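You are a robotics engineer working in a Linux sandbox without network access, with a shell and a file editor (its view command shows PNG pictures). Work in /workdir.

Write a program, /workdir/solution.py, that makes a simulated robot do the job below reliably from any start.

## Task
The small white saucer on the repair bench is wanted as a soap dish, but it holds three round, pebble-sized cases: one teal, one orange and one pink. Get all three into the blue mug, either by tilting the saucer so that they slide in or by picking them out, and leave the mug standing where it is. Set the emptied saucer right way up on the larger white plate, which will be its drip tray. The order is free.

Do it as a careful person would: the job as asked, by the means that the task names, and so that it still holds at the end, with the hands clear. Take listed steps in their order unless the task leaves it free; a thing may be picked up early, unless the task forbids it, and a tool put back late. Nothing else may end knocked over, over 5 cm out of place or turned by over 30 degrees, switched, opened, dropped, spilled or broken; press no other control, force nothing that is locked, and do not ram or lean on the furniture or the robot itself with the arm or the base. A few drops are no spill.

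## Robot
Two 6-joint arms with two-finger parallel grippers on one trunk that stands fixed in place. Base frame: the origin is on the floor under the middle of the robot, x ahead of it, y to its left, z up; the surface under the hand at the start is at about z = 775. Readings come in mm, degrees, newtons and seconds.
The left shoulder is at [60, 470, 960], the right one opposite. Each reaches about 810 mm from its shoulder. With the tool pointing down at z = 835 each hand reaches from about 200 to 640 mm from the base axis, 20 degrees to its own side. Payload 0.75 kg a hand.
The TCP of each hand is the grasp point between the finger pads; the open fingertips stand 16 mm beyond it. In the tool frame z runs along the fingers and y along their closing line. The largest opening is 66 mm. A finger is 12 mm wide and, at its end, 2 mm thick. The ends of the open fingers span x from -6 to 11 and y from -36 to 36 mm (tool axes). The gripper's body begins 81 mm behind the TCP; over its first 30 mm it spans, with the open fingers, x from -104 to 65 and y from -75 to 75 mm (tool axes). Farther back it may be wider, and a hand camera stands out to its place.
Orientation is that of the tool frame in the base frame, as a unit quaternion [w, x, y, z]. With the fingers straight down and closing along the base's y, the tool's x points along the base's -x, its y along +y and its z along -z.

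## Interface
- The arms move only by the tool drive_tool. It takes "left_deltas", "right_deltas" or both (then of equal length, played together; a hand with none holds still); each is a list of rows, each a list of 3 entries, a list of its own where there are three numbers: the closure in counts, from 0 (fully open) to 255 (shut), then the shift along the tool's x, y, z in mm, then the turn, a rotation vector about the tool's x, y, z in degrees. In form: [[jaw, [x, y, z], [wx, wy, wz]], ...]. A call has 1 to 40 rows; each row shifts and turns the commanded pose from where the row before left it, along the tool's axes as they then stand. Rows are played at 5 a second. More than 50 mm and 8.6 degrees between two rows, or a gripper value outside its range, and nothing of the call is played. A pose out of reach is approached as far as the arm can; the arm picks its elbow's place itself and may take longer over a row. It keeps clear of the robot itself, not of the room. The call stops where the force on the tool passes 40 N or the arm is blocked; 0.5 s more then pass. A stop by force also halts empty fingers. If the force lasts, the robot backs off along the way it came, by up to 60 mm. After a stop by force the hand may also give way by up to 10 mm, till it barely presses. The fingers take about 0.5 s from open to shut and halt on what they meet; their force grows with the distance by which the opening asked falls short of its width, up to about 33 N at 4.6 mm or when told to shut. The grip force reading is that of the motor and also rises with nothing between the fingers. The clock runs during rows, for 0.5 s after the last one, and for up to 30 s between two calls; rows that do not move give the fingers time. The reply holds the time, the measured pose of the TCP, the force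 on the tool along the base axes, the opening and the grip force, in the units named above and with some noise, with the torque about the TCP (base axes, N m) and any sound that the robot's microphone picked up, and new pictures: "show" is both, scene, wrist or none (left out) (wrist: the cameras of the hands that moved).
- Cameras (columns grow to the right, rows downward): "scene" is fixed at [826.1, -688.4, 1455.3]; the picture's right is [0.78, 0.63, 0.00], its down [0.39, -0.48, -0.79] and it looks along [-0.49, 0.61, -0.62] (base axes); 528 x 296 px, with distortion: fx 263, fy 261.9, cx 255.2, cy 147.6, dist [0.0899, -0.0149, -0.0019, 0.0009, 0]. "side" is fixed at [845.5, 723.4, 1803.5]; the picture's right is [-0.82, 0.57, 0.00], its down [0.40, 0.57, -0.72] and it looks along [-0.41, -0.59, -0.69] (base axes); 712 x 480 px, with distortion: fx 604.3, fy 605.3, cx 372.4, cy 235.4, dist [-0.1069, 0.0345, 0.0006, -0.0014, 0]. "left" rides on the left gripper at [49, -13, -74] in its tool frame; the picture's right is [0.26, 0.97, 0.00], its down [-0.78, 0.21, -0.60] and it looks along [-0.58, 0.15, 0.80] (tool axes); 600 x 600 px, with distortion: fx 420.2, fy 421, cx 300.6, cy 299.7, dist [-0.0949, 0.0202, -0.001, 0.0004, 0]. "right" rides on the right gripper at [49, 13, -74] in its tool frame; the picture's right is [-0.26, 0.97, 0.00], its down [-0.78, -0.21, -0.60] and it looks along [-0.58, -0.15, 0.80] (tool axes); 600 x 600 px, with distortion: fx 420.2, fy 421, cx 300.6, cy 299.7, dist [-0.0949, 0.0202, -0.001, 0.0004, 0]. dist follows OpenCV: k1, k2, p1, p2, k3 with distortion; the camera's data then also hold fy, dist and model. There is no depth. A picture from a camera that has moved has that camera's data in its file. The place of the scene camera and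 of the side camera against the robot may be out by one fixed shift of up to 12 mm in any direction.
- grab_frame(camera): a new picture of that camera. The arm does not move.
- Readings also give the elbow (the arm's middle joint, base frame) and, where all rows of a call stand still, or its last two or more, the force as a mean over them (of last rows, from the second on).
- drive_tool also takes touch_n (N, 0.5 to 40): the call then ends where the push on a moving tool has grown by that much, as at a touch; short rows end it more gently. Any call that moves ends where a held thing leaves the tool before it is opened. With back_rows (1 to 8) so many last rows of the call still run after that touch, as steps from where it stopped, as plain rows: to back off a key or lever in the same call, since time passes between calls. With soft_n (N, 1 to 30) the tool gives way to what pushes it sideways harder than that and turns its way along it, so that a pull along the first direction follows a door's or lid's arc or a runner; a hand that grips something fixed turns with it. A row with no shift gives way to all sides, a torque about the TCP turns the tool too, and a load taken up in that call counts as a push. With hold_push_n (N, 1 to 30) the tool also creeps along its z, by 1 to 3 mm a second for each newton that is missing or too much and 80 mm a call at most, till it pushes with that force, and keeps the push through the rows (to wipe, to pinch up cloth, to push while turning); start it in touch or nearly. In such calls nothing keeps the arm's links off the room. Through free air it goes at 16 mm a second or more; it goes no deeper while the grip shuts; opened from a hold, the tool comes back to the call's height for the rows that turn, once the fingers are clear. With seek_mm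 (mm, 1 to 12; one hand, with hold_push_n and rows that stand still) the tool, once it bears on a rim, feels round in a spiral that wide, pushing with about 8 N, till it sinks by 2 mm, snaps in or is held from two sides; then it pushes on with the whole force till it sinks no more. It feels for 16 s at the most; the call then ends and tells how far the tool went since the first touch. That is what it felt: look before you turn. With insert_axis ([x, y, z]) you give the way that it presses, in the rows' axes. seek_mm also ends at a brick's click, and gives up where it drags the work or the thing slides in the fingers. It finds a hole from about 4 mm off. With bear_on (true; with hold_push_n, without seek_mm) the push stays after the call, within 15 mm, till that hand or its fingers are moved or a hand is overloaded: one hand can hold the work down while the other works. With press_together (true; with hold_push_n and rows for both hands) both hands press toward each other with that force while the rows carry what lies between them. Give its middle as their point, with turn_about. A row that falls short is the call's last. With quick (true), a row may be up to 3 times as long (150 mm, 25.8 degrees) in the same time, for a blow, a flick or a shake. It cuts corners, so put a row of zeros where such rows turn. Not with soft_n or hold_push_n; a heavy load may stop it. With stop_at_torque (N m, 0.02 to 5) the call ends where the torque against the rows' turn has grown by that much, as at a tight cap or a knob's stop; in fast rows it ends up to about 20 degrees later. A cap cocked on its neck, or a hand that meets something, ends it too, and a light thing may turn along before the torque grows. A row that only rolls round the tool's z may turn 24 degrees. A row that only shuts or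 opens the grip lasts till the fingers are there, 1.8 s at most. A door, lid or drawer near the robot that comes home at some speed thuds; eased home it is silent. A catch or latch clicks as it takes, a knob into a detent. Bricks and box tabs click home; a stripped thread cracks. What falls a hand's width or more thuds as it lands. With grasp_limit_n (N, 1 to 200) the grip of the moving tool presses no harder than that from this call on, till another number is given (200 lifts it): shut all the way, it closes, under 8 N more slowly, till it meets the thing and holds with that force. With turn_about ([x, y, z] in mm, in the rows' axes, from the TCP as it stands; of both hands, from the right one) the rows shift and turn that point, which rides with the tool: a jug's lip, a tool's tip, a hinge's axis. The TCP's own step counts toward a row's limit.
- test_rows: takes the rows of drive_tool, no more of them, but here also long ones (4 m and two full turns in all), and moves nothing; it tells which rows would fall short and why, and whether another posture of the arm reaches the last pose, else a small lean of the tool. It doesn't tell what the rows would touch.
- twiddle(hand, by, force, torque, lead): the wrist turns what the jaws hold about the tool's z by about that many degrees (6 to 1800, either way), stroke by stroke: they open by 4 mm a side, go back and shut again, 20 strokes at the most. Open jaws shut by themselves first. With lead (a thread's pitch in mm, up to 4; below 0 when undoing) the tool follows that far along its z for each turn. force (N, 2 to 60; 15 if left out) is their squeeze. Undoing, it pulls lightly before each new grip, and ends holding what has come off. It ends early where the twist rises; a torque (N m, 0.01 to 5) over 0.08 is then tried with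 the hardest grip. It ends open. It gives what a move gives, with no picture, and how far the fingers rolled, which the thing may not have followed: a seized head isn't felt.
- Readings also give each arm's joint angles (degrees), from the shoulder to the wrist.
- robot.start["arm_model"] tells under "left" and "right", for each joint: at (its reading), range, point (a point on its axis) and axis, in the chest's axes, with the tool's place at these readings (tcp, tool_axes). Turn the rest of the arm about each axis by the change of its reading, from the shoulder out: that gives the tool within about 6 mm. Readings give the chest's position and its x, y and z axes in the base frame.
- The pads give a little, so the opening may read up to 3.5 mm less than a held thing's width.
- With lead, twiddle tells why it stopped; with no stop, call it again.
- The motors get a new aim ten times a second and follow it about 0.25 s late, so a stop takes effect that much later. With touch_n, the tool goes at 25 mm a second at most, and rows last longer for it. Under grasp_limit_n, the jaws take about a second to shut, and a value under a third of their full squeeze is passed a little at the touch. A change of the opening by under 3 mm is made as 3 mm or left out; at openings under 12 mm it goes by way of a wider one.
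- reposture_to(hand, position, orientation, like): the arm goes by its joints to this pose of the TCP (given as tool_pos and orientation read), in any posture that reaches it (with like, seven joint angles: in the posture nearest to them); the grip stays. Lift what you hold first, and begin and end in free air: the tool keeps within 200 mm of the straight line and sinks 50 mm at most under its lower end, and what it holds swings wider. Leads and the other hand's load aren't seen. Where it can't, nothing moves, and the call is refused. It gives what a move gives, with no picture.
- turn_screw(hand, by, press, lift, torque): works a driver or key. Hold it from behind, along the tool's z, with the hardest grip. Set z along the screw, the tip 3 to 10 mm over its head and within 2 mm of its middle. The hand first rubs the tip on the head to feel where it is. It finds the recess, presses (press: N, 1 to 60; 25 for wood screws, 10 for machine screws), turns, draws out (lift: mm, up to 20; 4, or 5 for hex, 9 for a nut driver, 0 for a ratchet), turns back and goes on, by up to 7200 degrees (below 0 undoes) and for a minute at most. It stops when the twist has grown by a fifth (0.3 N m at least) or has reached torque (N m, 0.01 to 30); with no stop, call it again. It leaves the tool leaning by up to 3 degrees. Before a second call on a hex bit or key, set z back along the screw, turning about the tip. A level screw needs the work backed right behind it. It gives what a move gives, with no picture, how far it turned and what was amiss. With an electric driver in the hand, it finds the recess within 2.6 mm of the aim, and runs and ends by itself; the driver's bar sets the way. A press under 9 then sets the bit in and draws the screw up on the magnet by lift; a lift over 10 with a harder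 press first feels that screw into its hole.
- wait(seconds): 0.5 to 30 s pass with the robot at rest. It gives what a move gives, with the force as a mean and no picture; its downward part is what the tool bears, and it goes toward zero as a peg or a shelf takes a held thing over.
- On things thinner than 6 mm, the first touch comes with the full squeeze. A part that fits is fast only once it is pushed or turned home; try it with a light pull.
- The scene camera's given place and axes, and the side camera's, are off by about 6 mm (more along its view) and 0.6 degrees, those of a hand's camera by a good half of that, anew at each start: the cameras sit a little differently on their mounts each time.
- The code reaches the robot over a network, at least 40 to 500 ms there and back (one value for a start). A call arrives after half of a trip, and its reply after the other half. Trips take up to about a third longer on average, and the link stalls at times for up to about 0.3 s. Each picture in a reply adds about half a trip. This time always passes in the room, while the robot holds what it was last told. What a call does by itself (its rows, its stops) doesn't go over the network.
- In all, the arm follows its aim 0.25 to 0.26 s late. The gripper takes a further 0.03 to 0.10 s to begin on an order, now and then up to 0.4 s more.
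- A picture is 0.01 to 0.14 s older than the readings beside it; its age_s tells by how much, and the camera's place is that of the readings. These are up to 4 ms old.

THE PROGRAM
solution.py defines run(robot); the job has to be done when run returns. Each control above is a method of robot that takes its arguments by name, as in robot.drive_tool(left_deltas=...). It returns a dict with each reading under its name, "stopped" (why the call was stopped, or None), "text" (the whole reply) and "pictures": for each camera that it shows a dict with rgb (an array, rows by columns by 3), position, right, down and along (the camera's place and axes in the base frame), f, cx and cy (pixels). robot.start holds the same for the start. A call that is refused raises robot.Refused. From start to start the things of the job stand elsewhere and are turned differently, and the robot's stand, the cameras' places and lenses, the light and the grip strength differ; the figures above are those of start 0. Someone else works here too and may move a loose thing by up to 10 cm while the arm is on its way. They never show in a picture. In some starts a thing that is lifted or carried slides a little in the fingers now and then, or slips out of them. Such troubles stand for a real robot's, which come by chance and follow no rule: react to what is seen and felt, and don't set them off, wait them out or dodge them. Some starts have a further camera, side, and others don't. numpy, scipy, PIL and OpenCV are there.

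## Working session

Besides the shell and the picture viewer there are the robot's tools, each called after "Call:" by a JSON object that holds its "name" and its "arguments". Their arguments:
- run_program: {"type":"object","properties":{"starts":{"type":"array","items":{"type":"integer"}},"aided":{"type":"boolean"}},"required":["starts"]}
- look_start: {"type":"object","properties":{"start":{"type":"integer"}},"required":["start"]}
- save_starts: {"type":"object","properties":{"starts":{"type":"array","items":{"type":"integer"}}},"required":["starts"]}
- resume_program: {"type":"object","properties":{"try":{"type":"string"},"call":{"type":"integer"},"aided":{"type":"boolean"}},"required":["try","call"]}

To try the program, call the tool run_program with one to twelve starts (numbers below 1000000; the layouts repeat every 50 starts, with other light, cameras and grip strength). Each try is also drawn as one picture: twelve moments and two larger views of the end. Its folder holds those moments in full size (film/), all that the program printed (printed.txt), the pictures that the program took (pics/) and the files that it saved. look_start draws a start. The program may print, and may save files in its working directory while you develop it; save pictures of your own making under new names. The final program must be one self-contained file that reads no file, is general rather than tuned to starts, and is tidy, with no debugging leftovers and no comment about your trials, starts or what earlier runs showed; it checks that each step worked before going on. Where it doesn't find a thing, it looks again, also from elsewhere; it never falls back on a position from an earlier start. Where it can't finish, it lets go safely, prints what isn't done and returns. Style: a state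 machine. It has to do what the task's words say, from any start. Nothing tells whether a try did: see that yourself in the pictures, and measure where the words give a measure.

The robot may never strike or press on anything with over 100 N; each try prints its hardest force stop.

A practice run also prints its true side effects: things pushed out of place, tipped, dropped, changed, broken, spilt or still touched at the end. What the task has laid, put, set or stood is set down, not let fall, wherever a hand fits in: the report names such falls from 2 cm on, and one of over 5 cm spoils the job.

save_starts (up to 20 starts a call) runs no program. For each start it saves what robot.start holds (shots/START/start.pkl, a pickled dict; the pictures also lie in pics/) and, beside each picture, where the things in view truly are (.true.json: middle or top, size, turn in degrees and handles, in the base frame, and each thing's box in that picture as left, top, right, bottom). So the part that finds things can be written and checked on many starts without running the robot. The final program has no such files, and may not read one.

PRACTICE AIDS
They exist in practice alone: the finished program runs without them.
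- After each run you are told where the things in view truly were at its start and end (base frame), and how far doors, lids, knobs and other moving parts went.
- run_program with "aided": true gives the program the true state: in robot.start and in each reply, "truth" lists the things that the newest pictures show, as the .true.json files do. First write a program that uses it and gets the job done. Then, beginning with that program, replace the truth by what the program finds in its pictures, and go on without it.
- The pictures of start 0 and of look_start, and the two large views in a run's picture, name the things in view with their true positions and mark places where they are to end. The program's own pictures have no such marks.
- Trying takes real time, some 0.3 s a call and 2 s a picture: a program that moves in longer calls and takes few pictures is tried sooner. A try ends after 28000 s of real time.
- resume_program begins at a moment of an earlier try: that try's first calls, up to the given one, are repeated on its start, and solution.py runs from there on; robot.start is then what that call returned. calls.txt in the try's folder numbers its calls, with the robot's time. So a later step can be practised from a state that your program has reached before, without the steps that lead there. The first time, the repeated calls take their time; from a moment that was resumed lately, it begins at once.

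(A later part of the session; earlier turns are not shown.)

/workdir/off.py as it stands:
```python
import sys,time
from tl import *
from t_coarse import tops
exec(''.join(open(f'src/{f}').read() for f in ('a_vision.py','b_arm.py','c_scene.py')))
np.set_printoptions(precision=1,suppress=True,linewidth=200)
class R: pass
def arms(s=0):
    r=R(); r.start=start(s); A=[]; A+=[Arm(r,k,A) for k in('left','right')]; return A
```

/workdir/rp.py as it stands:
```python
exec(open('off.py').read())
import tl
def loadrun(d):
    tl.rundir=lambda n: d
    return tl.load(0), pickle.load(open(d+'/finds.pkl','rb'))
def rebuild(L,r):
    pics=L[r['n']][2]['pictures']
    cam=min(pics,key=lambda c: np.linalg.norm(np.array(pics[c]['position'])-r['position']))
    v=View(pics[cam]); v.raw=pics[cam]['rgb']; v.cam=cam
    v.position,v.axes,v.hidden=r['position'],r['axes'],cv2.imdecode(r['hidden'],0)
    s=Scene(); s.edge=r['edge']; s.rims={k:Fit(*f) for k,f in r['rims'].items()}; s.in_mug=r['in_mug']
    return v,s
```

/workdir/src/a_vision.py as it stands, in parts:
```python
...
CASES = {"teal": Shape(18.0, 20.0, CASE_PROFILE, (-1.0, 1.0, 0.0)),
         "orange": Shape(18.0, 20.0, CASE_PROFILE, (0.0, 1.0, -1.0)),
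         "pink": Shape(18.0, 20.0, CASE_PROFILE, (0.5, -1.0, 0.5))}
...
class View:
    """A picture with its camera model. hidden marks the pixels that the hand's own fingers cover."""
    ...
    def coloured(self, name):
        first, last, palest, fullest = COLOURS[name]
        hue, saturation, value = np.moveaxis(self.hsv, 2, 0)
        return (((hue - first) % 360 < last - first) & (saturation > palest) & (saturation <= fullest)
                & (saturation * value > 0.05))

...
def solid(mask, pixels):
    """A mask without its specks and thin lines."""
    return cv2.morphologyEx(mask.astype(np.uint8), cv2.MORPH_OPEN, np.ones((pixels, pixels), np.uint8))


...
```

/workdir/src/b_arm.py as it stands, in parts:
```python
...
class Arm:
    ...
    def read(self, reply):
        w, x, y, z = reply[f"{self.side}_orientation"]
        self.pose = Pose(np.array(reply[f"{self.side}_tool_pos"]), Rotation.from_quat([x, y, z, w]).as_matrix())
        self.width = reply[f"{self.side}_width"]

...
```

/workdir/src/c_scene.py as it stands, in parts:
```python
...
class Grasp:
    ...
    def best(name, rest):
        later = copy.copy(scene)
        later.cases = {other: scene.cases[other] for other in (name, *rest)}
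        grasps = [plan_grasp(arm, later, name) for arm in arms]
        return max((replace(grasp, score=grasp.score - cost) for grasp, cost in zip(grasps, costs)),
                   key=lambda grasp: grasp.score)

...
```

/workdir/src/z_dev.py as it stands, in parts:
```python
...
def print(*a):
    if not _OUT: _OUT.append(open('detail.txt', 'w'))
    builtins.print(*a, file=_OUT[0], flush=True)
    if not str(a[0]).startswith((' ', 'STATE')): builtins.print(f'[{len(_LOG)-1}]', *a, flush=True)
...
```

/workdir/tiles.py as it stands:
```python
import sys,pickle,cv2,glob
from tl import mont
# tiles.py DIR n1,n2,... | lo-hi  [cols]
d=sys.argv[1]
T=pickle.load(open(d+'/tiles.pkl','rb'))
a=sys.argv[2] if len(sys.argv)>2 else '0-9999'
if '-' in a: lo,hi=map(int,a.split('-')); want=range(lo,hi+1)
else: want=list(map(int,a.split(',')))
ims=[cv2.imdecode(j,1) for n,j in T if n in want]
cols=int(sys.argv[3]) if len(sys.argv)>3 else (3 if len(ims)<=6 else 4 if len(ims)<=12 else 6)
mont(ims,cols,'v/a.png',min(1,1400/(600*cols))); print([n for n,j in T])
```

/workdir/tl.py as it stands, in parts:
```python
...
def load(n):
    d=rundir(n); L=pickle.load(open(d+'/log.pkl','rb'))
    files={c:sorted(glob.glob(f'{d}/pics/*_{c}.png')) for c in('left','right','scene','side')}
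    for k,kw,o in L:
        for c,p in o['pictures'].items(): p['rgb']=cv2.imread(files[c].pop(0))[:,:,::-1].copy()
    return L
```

View /workdir/v/b.png

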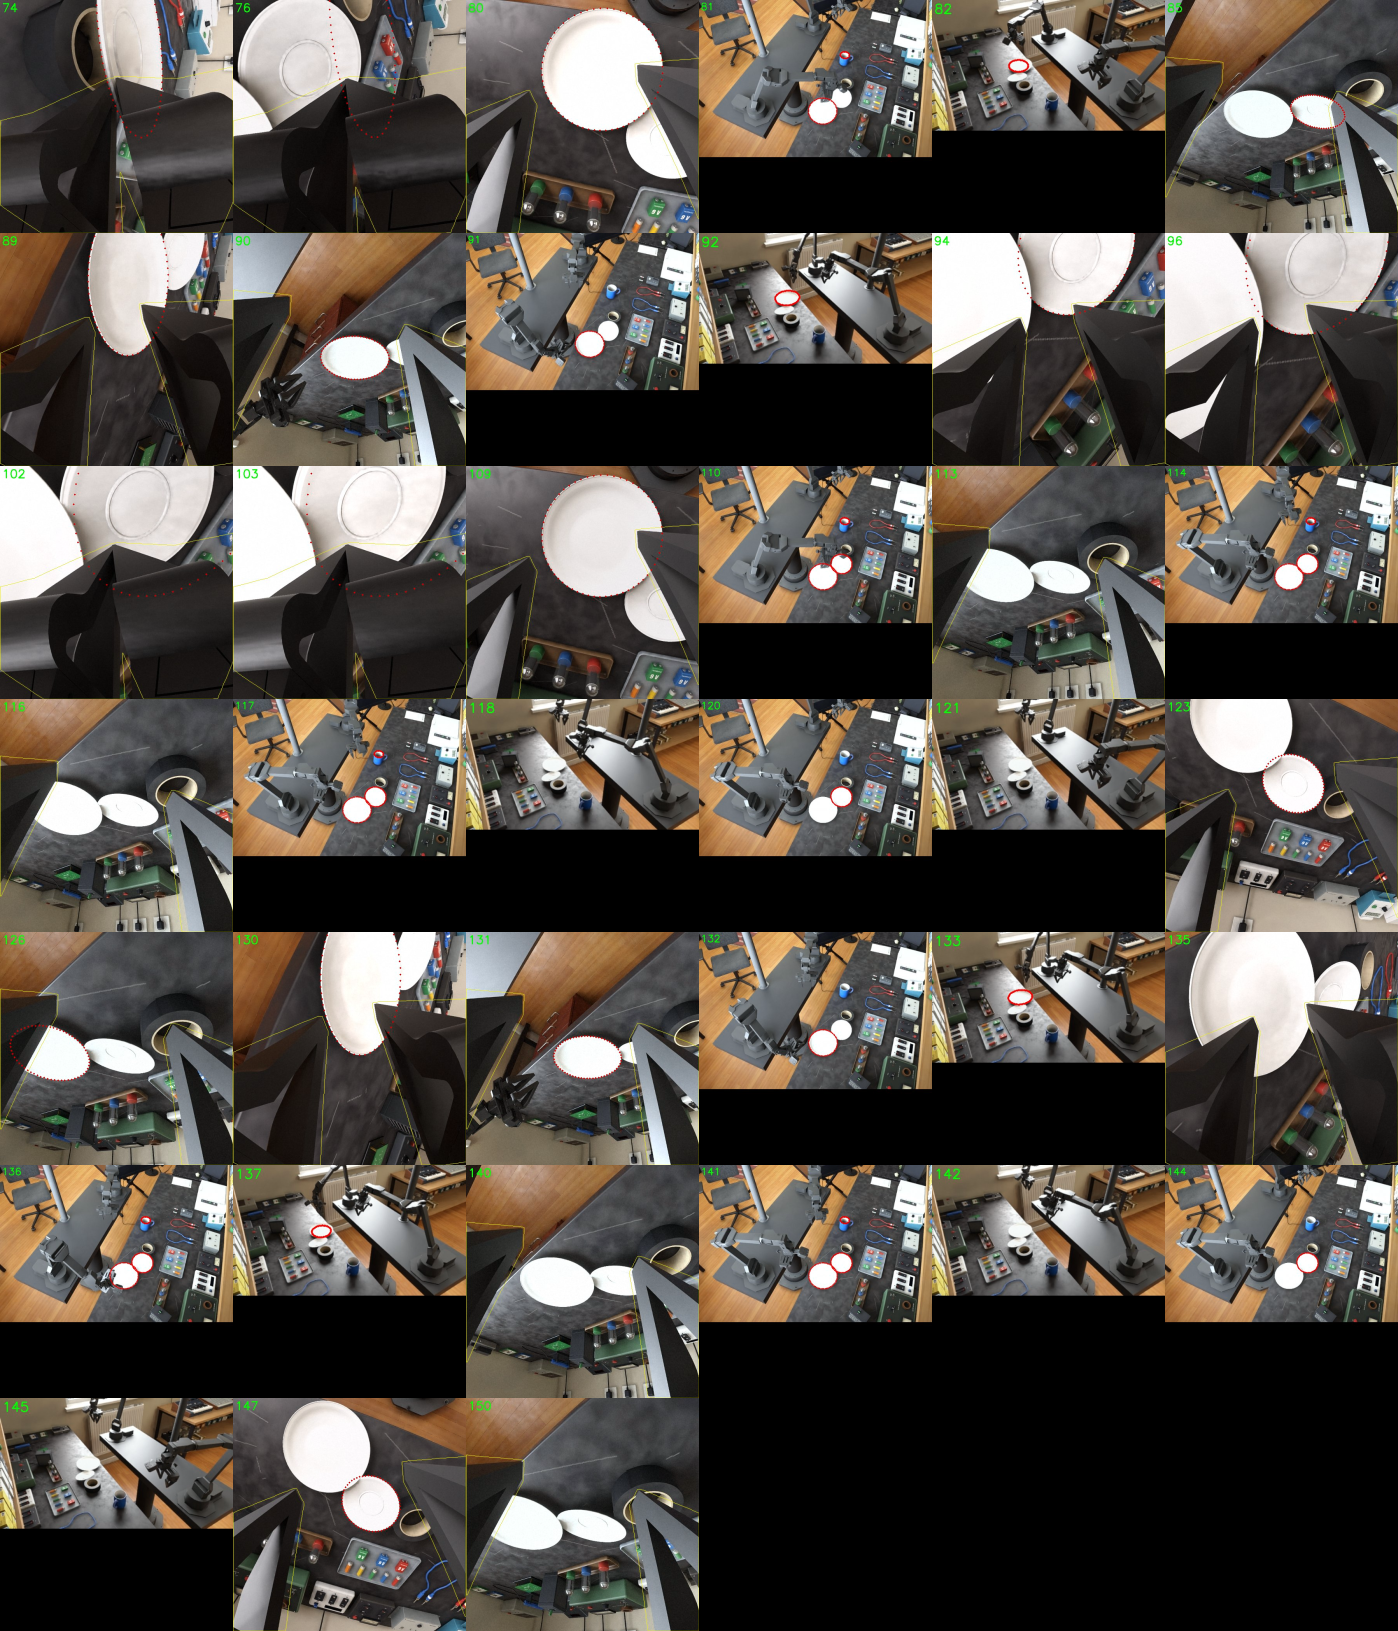

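View /workdir/v/a.png

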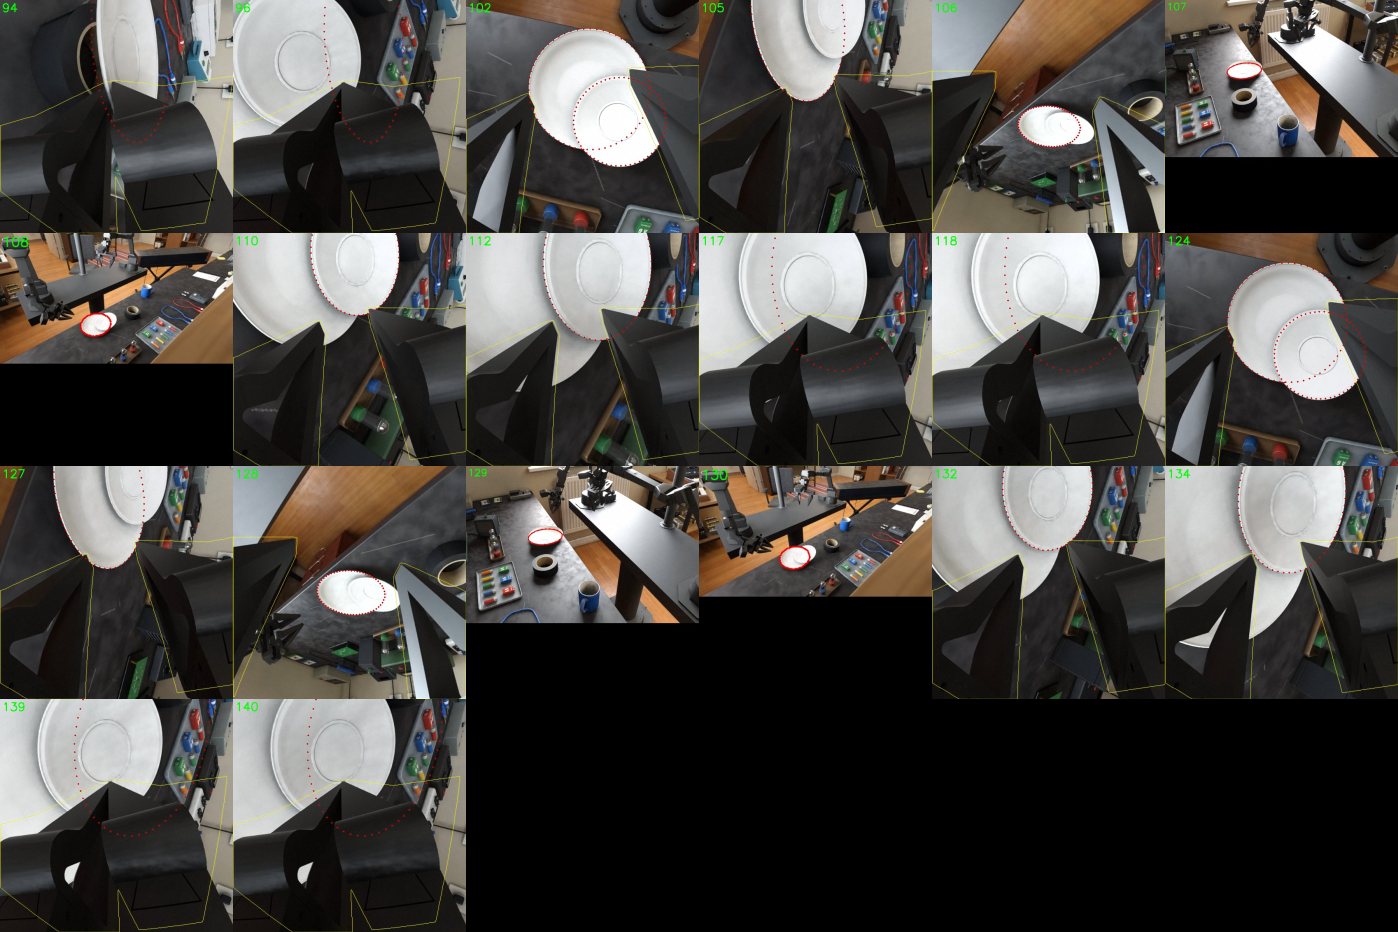

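```bash
cd /workdir && cat > t_slide.py <<'EOF'
exec(open('rp.py').read())
for d in sorted(glob.glob('runs/01[678]_*')):
    F=pickle.load(open(d+'/finds.pkl','rb'))
    H=[r for r in F if r['kind']=='held']
    print(d[-12:], ' | '.join(f"{r['n']} {r['result'][0].round(0)} {(r['result'][1]*57.3).round(0)}" if r['result'] else f"{r['n']} -" for r in H[:4]))
EOF
python3 t_slide.py; grep -h "TEXT" runs/01[3-7]*/detail.txt | sort | uniq -c | sort -rn | head
```

```text
016_start100 93 - | 95 [ 4. 27. 72.] [ -2.  54. -20.] | 98 -
016_start102 88 [-0. 27. 69.] [  1.  54. -20.] | 90 [ 1. 27. 70.] [  1.  54. -19.] | 93 [-1. 26. 70.] [  1.  54. -20.]
016_start104 81 [ 7. 26. 71.] [ -1.  54. -20.] | 83 [ 9. 27. 69.] [ -1.  54. -19.] | 86 [ 8. 26. 69.] [ -1.  54. -19.]
016_start106 98 [ 9. 27. 72.] [ -3.  54. -20.] | 100 - | 103 [ 9. 26. 71.] [ -3.  54. -20.]
016_start109 100 [ 1. 27. 71.] [ -1.  53. -21.] | 102 [ 3. 27. 68.] [ -1.  54. -20.] | 105 [ 1. 27. 65.] [ -1.  54. -20.]
016_start110 94 [ 4. 26. 69.] [ -3.  54. -20.] | 96 [ 5. 27. 67.] [ -3.  54. -18.] | 99 [ 4. 26. 68.] [ -3.  54. -19.]
016_start113 88 [ 4. 27. 74.] [ -0.  54. -20.] | 90 [ 5. 27. 70.] [ -0.  54. -19.] | 93 [ 4. 26. 70.] [ -1.  54. -20.]
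016_start115 152 [ 1. 26. 70.] [ -1.  54. -20.] | 154 [ 2. 27. 68.] [ -1.  54. -19.] | 157 [ 3. 27. 69.] [ -1.  54. -19.]
016_start119 75 [ 1. 27. 69.] [  1.  54. -20.] | 77 [ 2. 27. 70.] [  2.  54. -19.] | 80 [ 2. 27. 71.] [  2.  54. -19.]
016_start123 81 [ 2. 26. 70.] [ -1.  54. -20.] | 83 [ 4. 27. 69.] [ -1.  54. -19.] | 86 [ 2. 26. 67.] [ -2.  54. -19.]
016_start127 101 [-0. 27. 68.] [  3.  54. -20.] | 103 [ 1. 27. 70.] [  3.  54. -20.] | 106 [ 1. 27. 70.] [  3.  54. -20.]
016_start128 121 - | 123 - | 126 -
017_start157 79 [ 3. 27. 70.] [ -2.  53. -20.] | 81 [ 4. 28. 68.] [ -2.  54. -19.] | 84 [ 4. 27. 66.] [ -2.  54. -20.]
017_start162 78 [ 1. 26. 70.] [  1.  54. -20.] | 80 - | 83 [ 1. 26. 67.] [  0.  54. -19.]
017_start164 78 [ 3. 27. 70.] [ -1.  54. -20.] | 80 [ 4. 27. 69.] [ -1.  54. -20.] | 83 [ 3. 26. 68.] [ -1.  54. -20.]
017_start166 74 [ 1. 27. 70.] [  1.  54. -20.] | 76 [ 2. 27. 70.] [  1.  54. -19.] | 79 [ 1. 26. 68.] [  1.  54. -19.]
017_start167 74 - | 76 [ 3. 27. 68.] [ -0.  54. -19.] | 79 [ 2. 26. 67.] [ -1.  54. -19.]
017_start168 76 - | 78 [ 4. 27. 68.] [ -1.  54. -19.] | 81 [ 2. 26. 69.] [ -1.  54. -20.]
017_start170 76 - | 78 [ 6. 27. 70.] [ -1.  54. -19.] | 81 [ 4. 26. 71.] [ -1.  54. -20.]
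017_start171 92 [ 5. 26. 70.] [ -2.  54. -20.] | 94 [ 6. 27. 67.] [ -2.  54. -19.] | 97 [ 5. 26. 68.] [ -2.  54. -20.]
017_start172 82 [ 2. 26. 72.] [  2.  54. -20.] | 84 - | 87 [ 1. 26. 69.] [  2.  54. -19.]
017_start175 101 [-2. 27. 70.] [  2.  54. -20.] | 103 [-0. 27. 70.] [  3.  54. -19.] | 106 [ 0. 27. 68.] [  3.  54. -19.]
017_start176 75 [ 4. 27. 71.] [ -1.  54. -20.] | 77 [ 6. 27. 75.] [ -1.  54. -19.] | 80 [ 4. 26. 75.] [ -1.  54. -20.]
017_start179 86 [ 7. 26. 76.] [ -0.  54. -20.] | 88 [ 8. 27. 73.] [ -0.  54. -19.] | 91 [ 7. 26. 73.] [ -0.  54. -20.]
018_start200 119 [ 3. 26. 68.] [ -2.  54. -20.] | 121 [ 4. 27. 66.] [ -2.  54. -19.] | 124 [ 3. 26. 66.] [ -2.  54. -19.]
018_start201 74 [ 4. 27. 71.] [  1.  54. -20.] | 76 - | 102 - | 103 -
018_start202 94 [-1. 26. 75.] [  3.  54. -19.] | 96 [ 1. 26. 77.] [  3.  54. -18.] | 99 [-2. 25. 77.] [  3.  54. -19.]
018_start203 77 [ 9. 26. 71.] [ -2.  54. -20.] | 79 -
018_start204 73 - | 77 [ 5. 26. 78.] [ -3.  54. -18.] | 80 [ 6. 26. 75.] [ -3.  54. -18.]
018_start207 94 - | 96 - | 117 - | 118 -
018_start208 98 [ 4. 31. 67.] [ -3.  52. -24.] | 102 [ 5. 25. 80.] [ -3.  55. -17.] | 105 -
018_start210 91 [ 3. 25. 76.] [ -3.  54. -19.] | 93 [ 4. 26. 76.] [ -3.  54. -18.] | 96 [ 3. 25. 75.] [ -3.  54. -19.]
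018_start211 87 [ 2. 26. 73.] [ -2.  54. -20.] | 89 [ 4. 27. 71.] [ -2.  54. -19.] | 92 [ 3. 25. 70.] [ -2.  54. -19.]
018_start216 91 [ 2. 26. 70.] [  1.  54. -20.] | 93 [ 3. 27. 71.] [  1.  54. -19.] | 96 [ 4. 27. 73.] [  2.  54. -20.]
018_start220 89 - | 91 [ 5. 26. 79.] [ -1.  54. -19.] | 94 -
018_start224 114 [ 2. 26. 73.] [ -1.  54. -19.] | 116 [ 3. 27. 73.] [ -1.  54. -19.] | 119 [ 3. 27. 72.] [ -1.  54. -18.]
```

```bash
cd /workdir && cat > t_slide2.py <<'EOF'
exec(open('rp.py').read())
import re
for d in sorted(glob.glob('runs/01[67]_*')):
    tl.rundir=lambda n: d
    L=tl.load(0); out=[]; cur=[]
    for n,(k,kw,o) in enumerate(L):
        if k!='drive_tool': continue
        h='left' if 'left_deltas' in kw else 'right'
        jaw=kw[h+'_deltas'][-1][0]
        if jaw==255 and o[h+'_width']>15:
            if h in o['pictures']:
                v=View(o['pictures'][h]); best=None
                for name in CASES:
                    m=solid(v.coloured(name),9); c,l,st,ce=cv2.connectedComponentsWithStats(m)
                    for i in range(1,c):
                        if st[i,4]>9000 and (best is None or st[i,4]>best[0]): best=(st[i,4],st[i,1],st[i,1]+st[i,3],name)
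                if best: cur.append(f'{best[2]}')
        elif cur: out.append('/'.join(cur)); cur=[]
    print(d[-12:],'  '.join(out))
EOF
python3 t_slide2.py
```

```text
016_start100 286/286/285  330/329/329  307/307/306
016_start102 299/298/299  287/287/284  299/298/299
016_start104 323/323/323  299/299/299  315/315/314
016_start106 333/334/332  330/330/330  294/295/292
016_start109 301/299/300  311/309/302/300  304/304/303
016_start110 322/324/320  284/284/283  311/310/310
016_start113 318/318/317  317/316/316  296/295/293
016_start115 297/296/296  296/296/296  309/309/309
016_start119 308/308/307  292/292/283  289/290/289
016_start123 313/313/312  292/291/284  294/297/296
016_start127 284/284/282  281/280/279  269/269/262
016_start128 297/297/295  309/309/308  319/319/319
017_start157 330/330/328  283/283/280  283/283/277
017_start162 342/342/341  302/302/295  302/302/298
017_start164 322/322/320  282/282/282  285/285/282
017_start166 309/309/309  287/287/280  296/295/295
017_start167 338/337/337  272/272/269  267/267/266
017_start168 335/335/334  308/308/305  311/311/311
017_start170 340/340/339  289/289/287  302/303/301
017_start171 294/294/293  289/289/287  319/319/317
017_start172 282/282/281  323/322/322  277/277/276
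017_start175 304/304/304  349/349/347  294/294/294/294/293
017_start176 300/300/299  284/283/279  286/286/285/285
017_start179 336/336/335  305/305/304  306/306/304
```

```bash
cd /workdir && python3 tiles.py runs/018_start200 51-137 7; sed -n '/INJECTED/,$p' runs/018_start200/detail.txt | grep -v "^   \[" | grep -v -e "->" | cut -c1-150 | head -120
```

```text
[1, 4, 6, 8, 14, 16, 19, 22, 24, 27, 29, 43, 45, 47, 53, 54, 56, 58, 60, 62, 64, 66, 68, 74, 76, 78, 81, 83, 85, 87, 88, 90, 92, 94, 96, 99, 101, 103, 107, 108, 109, 110, 112, 114, 119, 121, 122, 124, 126, 133, 136]
INJECTED ('dep', 'orange', 0.6) [400.1, 114.0, 945.0] 0.0
TEXT []
Setback: the left arm was stopped (injected slip)
STATE recover in mug ['pink']
STATE survey in mug ['pink']
      plate [ 463.  -310.5  795.1] tilt [ 0.3 -0.6] m 1.00 s 1.00 0.3s
      saucer [485.1 -73.7 840. ] tilt [ 0.3 -0.5] m 1.00 s 1.00 0.5s
      mug NOT FOUND 0.3s
      mug [411.9 222.6 870.4] tilt [-1.5  2. ] m 1.00 s 1.00 0.3s
STATE inspect in mug ['pink']
      saucer [474.9 -78.3 844.6] tilt [ 0.3 -0.5] m 0.99 s 1.00 0.0s
      orange NOT FOUND 0.4s
      teal [ 470.1 -104.2  849. ] tilt [-0.8 -1. ] m 1.00 s 1.00 0.1s
      mug [408.1 221.4 880.6] tilt [1.6 0.6] m 0.98 s 1.00 0.0s
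      in mug? orange False
      in mug? pink True
      orange NOT FOUND 0.4s
      mug [404.3 227.3 882.5] tilt [-0.1 -0.3] m 1.00 s 0.45 0.0s
      in mug? orange False
      in mug? pink True
      orange NOT FOUND 0.3s
      plate NOT FOUND 0.5s
      saucer [474.5 -77.7 847.4] tilt [-0.5 -0.6] m 1.00 s 0.83 0.0s
      mug [407.6 217.3 877.1] tilt [-0.1 -1.4] m 0.92 s 0.83 0.0s
      in mug? orange False
      in mug? pink True
      orange NOT FOUND 0.7s
      in mug? orange False
      in mug? pink False
      orange [451.3 188.5 791.6] tilt [-0.8  2.5] m 0.92 s 1.00 0.1s
      PLAN teal left 0.45 room 0.72 posture [ -47.6  587.4  849.   -27.   -36.  -143.1] 1.0s
STATE pick in mug ['pink']
      plate [ 453.7 -303.3  783.8] tilt [ 2.6 -2.9] m 0.93 s 0.53 0.0s
      saucer [474.2 -75.1 838.2] tilt [-0.6  1.8] m 1.00 s 0.70 0.0s
      teal [471.8 -99.8 842.9] tilt [-5.5 -1.5] m 0.99 s 1.00 0.1s
      plate [ 445.1 -317.   785.8] tilt [1.2 0.6] m 0.92 s 0.48 0.2s
      saucer [477.2 -75.3 837. ] tilt [-1.1  1.7] m 1.00 s 0.60 0.0s
      teal [ 472.  -100.4  841. ] tilt [-4.7 -1.5] m 0.93 s 1.00 0.1s
      left over [-2.8  3.4 -1.4]
STATE deposit in mug ['pink']
      mug [410.  223.8 878.6] tilt [ 2. -1.] m 0.94 s 0.82 0.1s
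      mug [407.5 222.1 877.8] tilt [-0.5  0.3] m 0.94 s 0.73 0.0s
      left over [-3.3  2.  -0. ]
      mug [405.9 224.1 875.4] tilt [-1.4  0.5] m 0.97 s 0.56 0.0s
      mug [408.9 223.6 878.2] tilt [ 1.1 -1.2] m 0.93 s 1.00 0.0s
      in mug? teal True
STATE inspect in mug ['pink', 'teal']
      saucer [475.  -79.4 848. ] tilt [ 0.3 -0.2] m 0.99 s 1.00 0.0s
      orange NOT FOUND 0.4s
      mug [410.6 220.5 875.4] tilt [-1.8 -3.6] m 0.90 s 1.00 0.0s
      in mug? orange False
      in mug? teal True
      in mug? pink True
      orange [450.2 187.2 792.3] tilt [-1.1 -2.5] m 0.76 s 1.00 0.1s
      PLAN orange left -0.44 room -0.44 posture [-36.  481.8 792.3   0.   -0.    0. ] 0.3s
STATE pick in mug ['pink', 'teal']
      mug [408.5 225.3 876.1] tilt [-1.7 -1.7] m 0.96 s 0.46 0.0s
      orange NOT FOUND 0.3s
Setback: the orange case is not where it was
STATE recover in mug ['pink', 'teal']
STATE survey in mug ['pink', 'teal']
      plate [ 463.  -310.5  795.1] tilt [ 0.3 -0.6] m 1.00 s 1.00 0.3s
      saucer [484.1 -72.5 840. ] tilt [1.1 0.2] m 1.00 s 1.00 0.5s
      mug [408.8 217.4 870. ] tilt [3.  1.1] m 0.88 s 1.00 0.3s
STATE inspect in mug ['pink', 'teal']
      saucer [471.5 -73.5 838.7] tilt [3.2 1.4] m 0.99 s 1.00 0.0s
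      orange NOT FOUND 0.3s
      mug [411.1 219.  876.3] tilt [ 2.7 -1.3] m 0.88 s 1.00 0.0s
      in mug? orange False
      in mug? teal True
      in mug? pink True
      orange [456.  179.7 792.5] tilt [-2.9 -4.9] m 0.82 s 1.00 0.1s
      PLAN orange left -0.33 room -0.33 posture [-36.3 490.9 792.5   0.   -0.    0. ] 0.3s
STATE pick in mug ['pink', 'teal']
      mug [410.8 223.5 871.9] tilt [-0.2 -1.4] m 1.00 s 0.38 0.0s
      orange [455.6 184.8 791.3] tilt [-3.6 -4.2] m 0.72 s 1.00 0.6s
      orange NOT FOUND 0.0s
Setback: the orange case is not where it was
STATE recover in mug ['pink', 'teal']
STATE survey in mug ['pink', 'teal']
      plate [ 463.  -310.5  795.1] tilt [ 0.3 -0.6] m 1.00 s 1.00 0.3s
      saucer [484.1 -72.5 840. ] tilt [1.1 0.2] m 1.00 s 1.00 0.5s
      mug [409.3 216.8 870.1] tilt [1.6 2.1] m 0.90 s 1.00 0.3s
STATE inspect in mug ['pink', 'teal']
      saucer [473.8 -80.2 846.4] tilt [0.3 0.4] m 0.99 s 1.00 0.0s
      orange NOT FOUND 0.4s
      mug [410.8 218.9 876.1] tilt [-0.4 -5.2] m 0.89 s 1.00 0.1s
      in mug? orange False
      in mug? teal True
      in mug? pink True
      orange [447.2 183.3 791.6] tilt [-0.7  0.1] m 0.97 s 1.00 0.1s
      PLAN orange left -0.84 room -0.54 posture [-36.5 481.7 791.6   0.   -0.    0. ] 0.4s
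STATE take_saucer in mug ['pink', 'teal']
      plate [ 448.6 -339.1  776.9] tilt [-3.8  4.2] m 1.00 s 0.57 0.2s
      plate [ 442.6 -313.6  789.9] tilt [0.8 1.5] m 1.00 s 1.00 0.0s
      plate [ 462.8 -308.1  789. ] tilt [ 0.2 -0.7] m 0.97 s 1.00 0.0s
      plate [ 466.5 -327.5  789.1] tilt [-0.4  0.3] m 0.96 s 1.00 0.1s
      saucer [492.7 -91.5 834. ] tilt [0.5 1.3] m 1.00 s 0.83 0.2s
      saucer [491.1 -88.8 832.6] tilt [-0.3  0.3] m 1.00 s 0.61 0.0s
      left over [ 1.1 -0.4  0.5]
      held True [ 2.8 26.3 68.2] [ -1.9  53.7 -19.8] at [487.  -88.4 871.6] tilt [-7.8  6. ]
STATE set_saucer in mug ['pink', 'teal']
      held True [ 4.1 26.8 65.7] [ -2.   54.1 -18.8] at [ 457.8 -335.8  863.5] tilt [-11.8  12.9]
      plate [ 450.4 -316.6  800. ] tilt [-0.   0.1] m 1.00 s 0.71 0.0s
      held True [ 2.7 26.  66.3] [ -2.1  53.9 -19.4] at [ 461.8 -336.9  831.5] tilt [-11.6  12.8]
      left over [-1.4 -0.4 -0.7]
      plate [ 449.9 -315.9  799.9] tilt [-0.1 -0.1] m 1.00 s 0.75 0.0s
STATE check_saucer in mug ['pink', 'teal']
      plate [ 462.4 -286.1  797.9] tilt [ 8.8 -1.3] m 1.00 s 0.80 0.2s
      saucer [ 468.6 -303.   800.1] tilt [ 0.6 -0.5] m 0.81 s 1.00 1.9s
STATE inspect in mug ['pink', 'teal']
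      mug [408.6 220.8 878. ] tilt [-0.7 -6.7] m 0.92 s 1.00 0.1s
      in mug? orange False
      in mug? teal True
      in mug? pink True
      orange [440.3 187.4 792.4] tilt [ 0.1 -0.5] m 0.80 s 1.00 0.1s
      PLAN orange left -0.92 room -0.62 posture [-36.6 473.7 792.4   0.   -0.    0. ] 0.3s
STATE withdraw in mug ['pink', 'teal']
STATE report in mug ['pink', 'teal']
Not done: the orange case was not seen in the mug.
```

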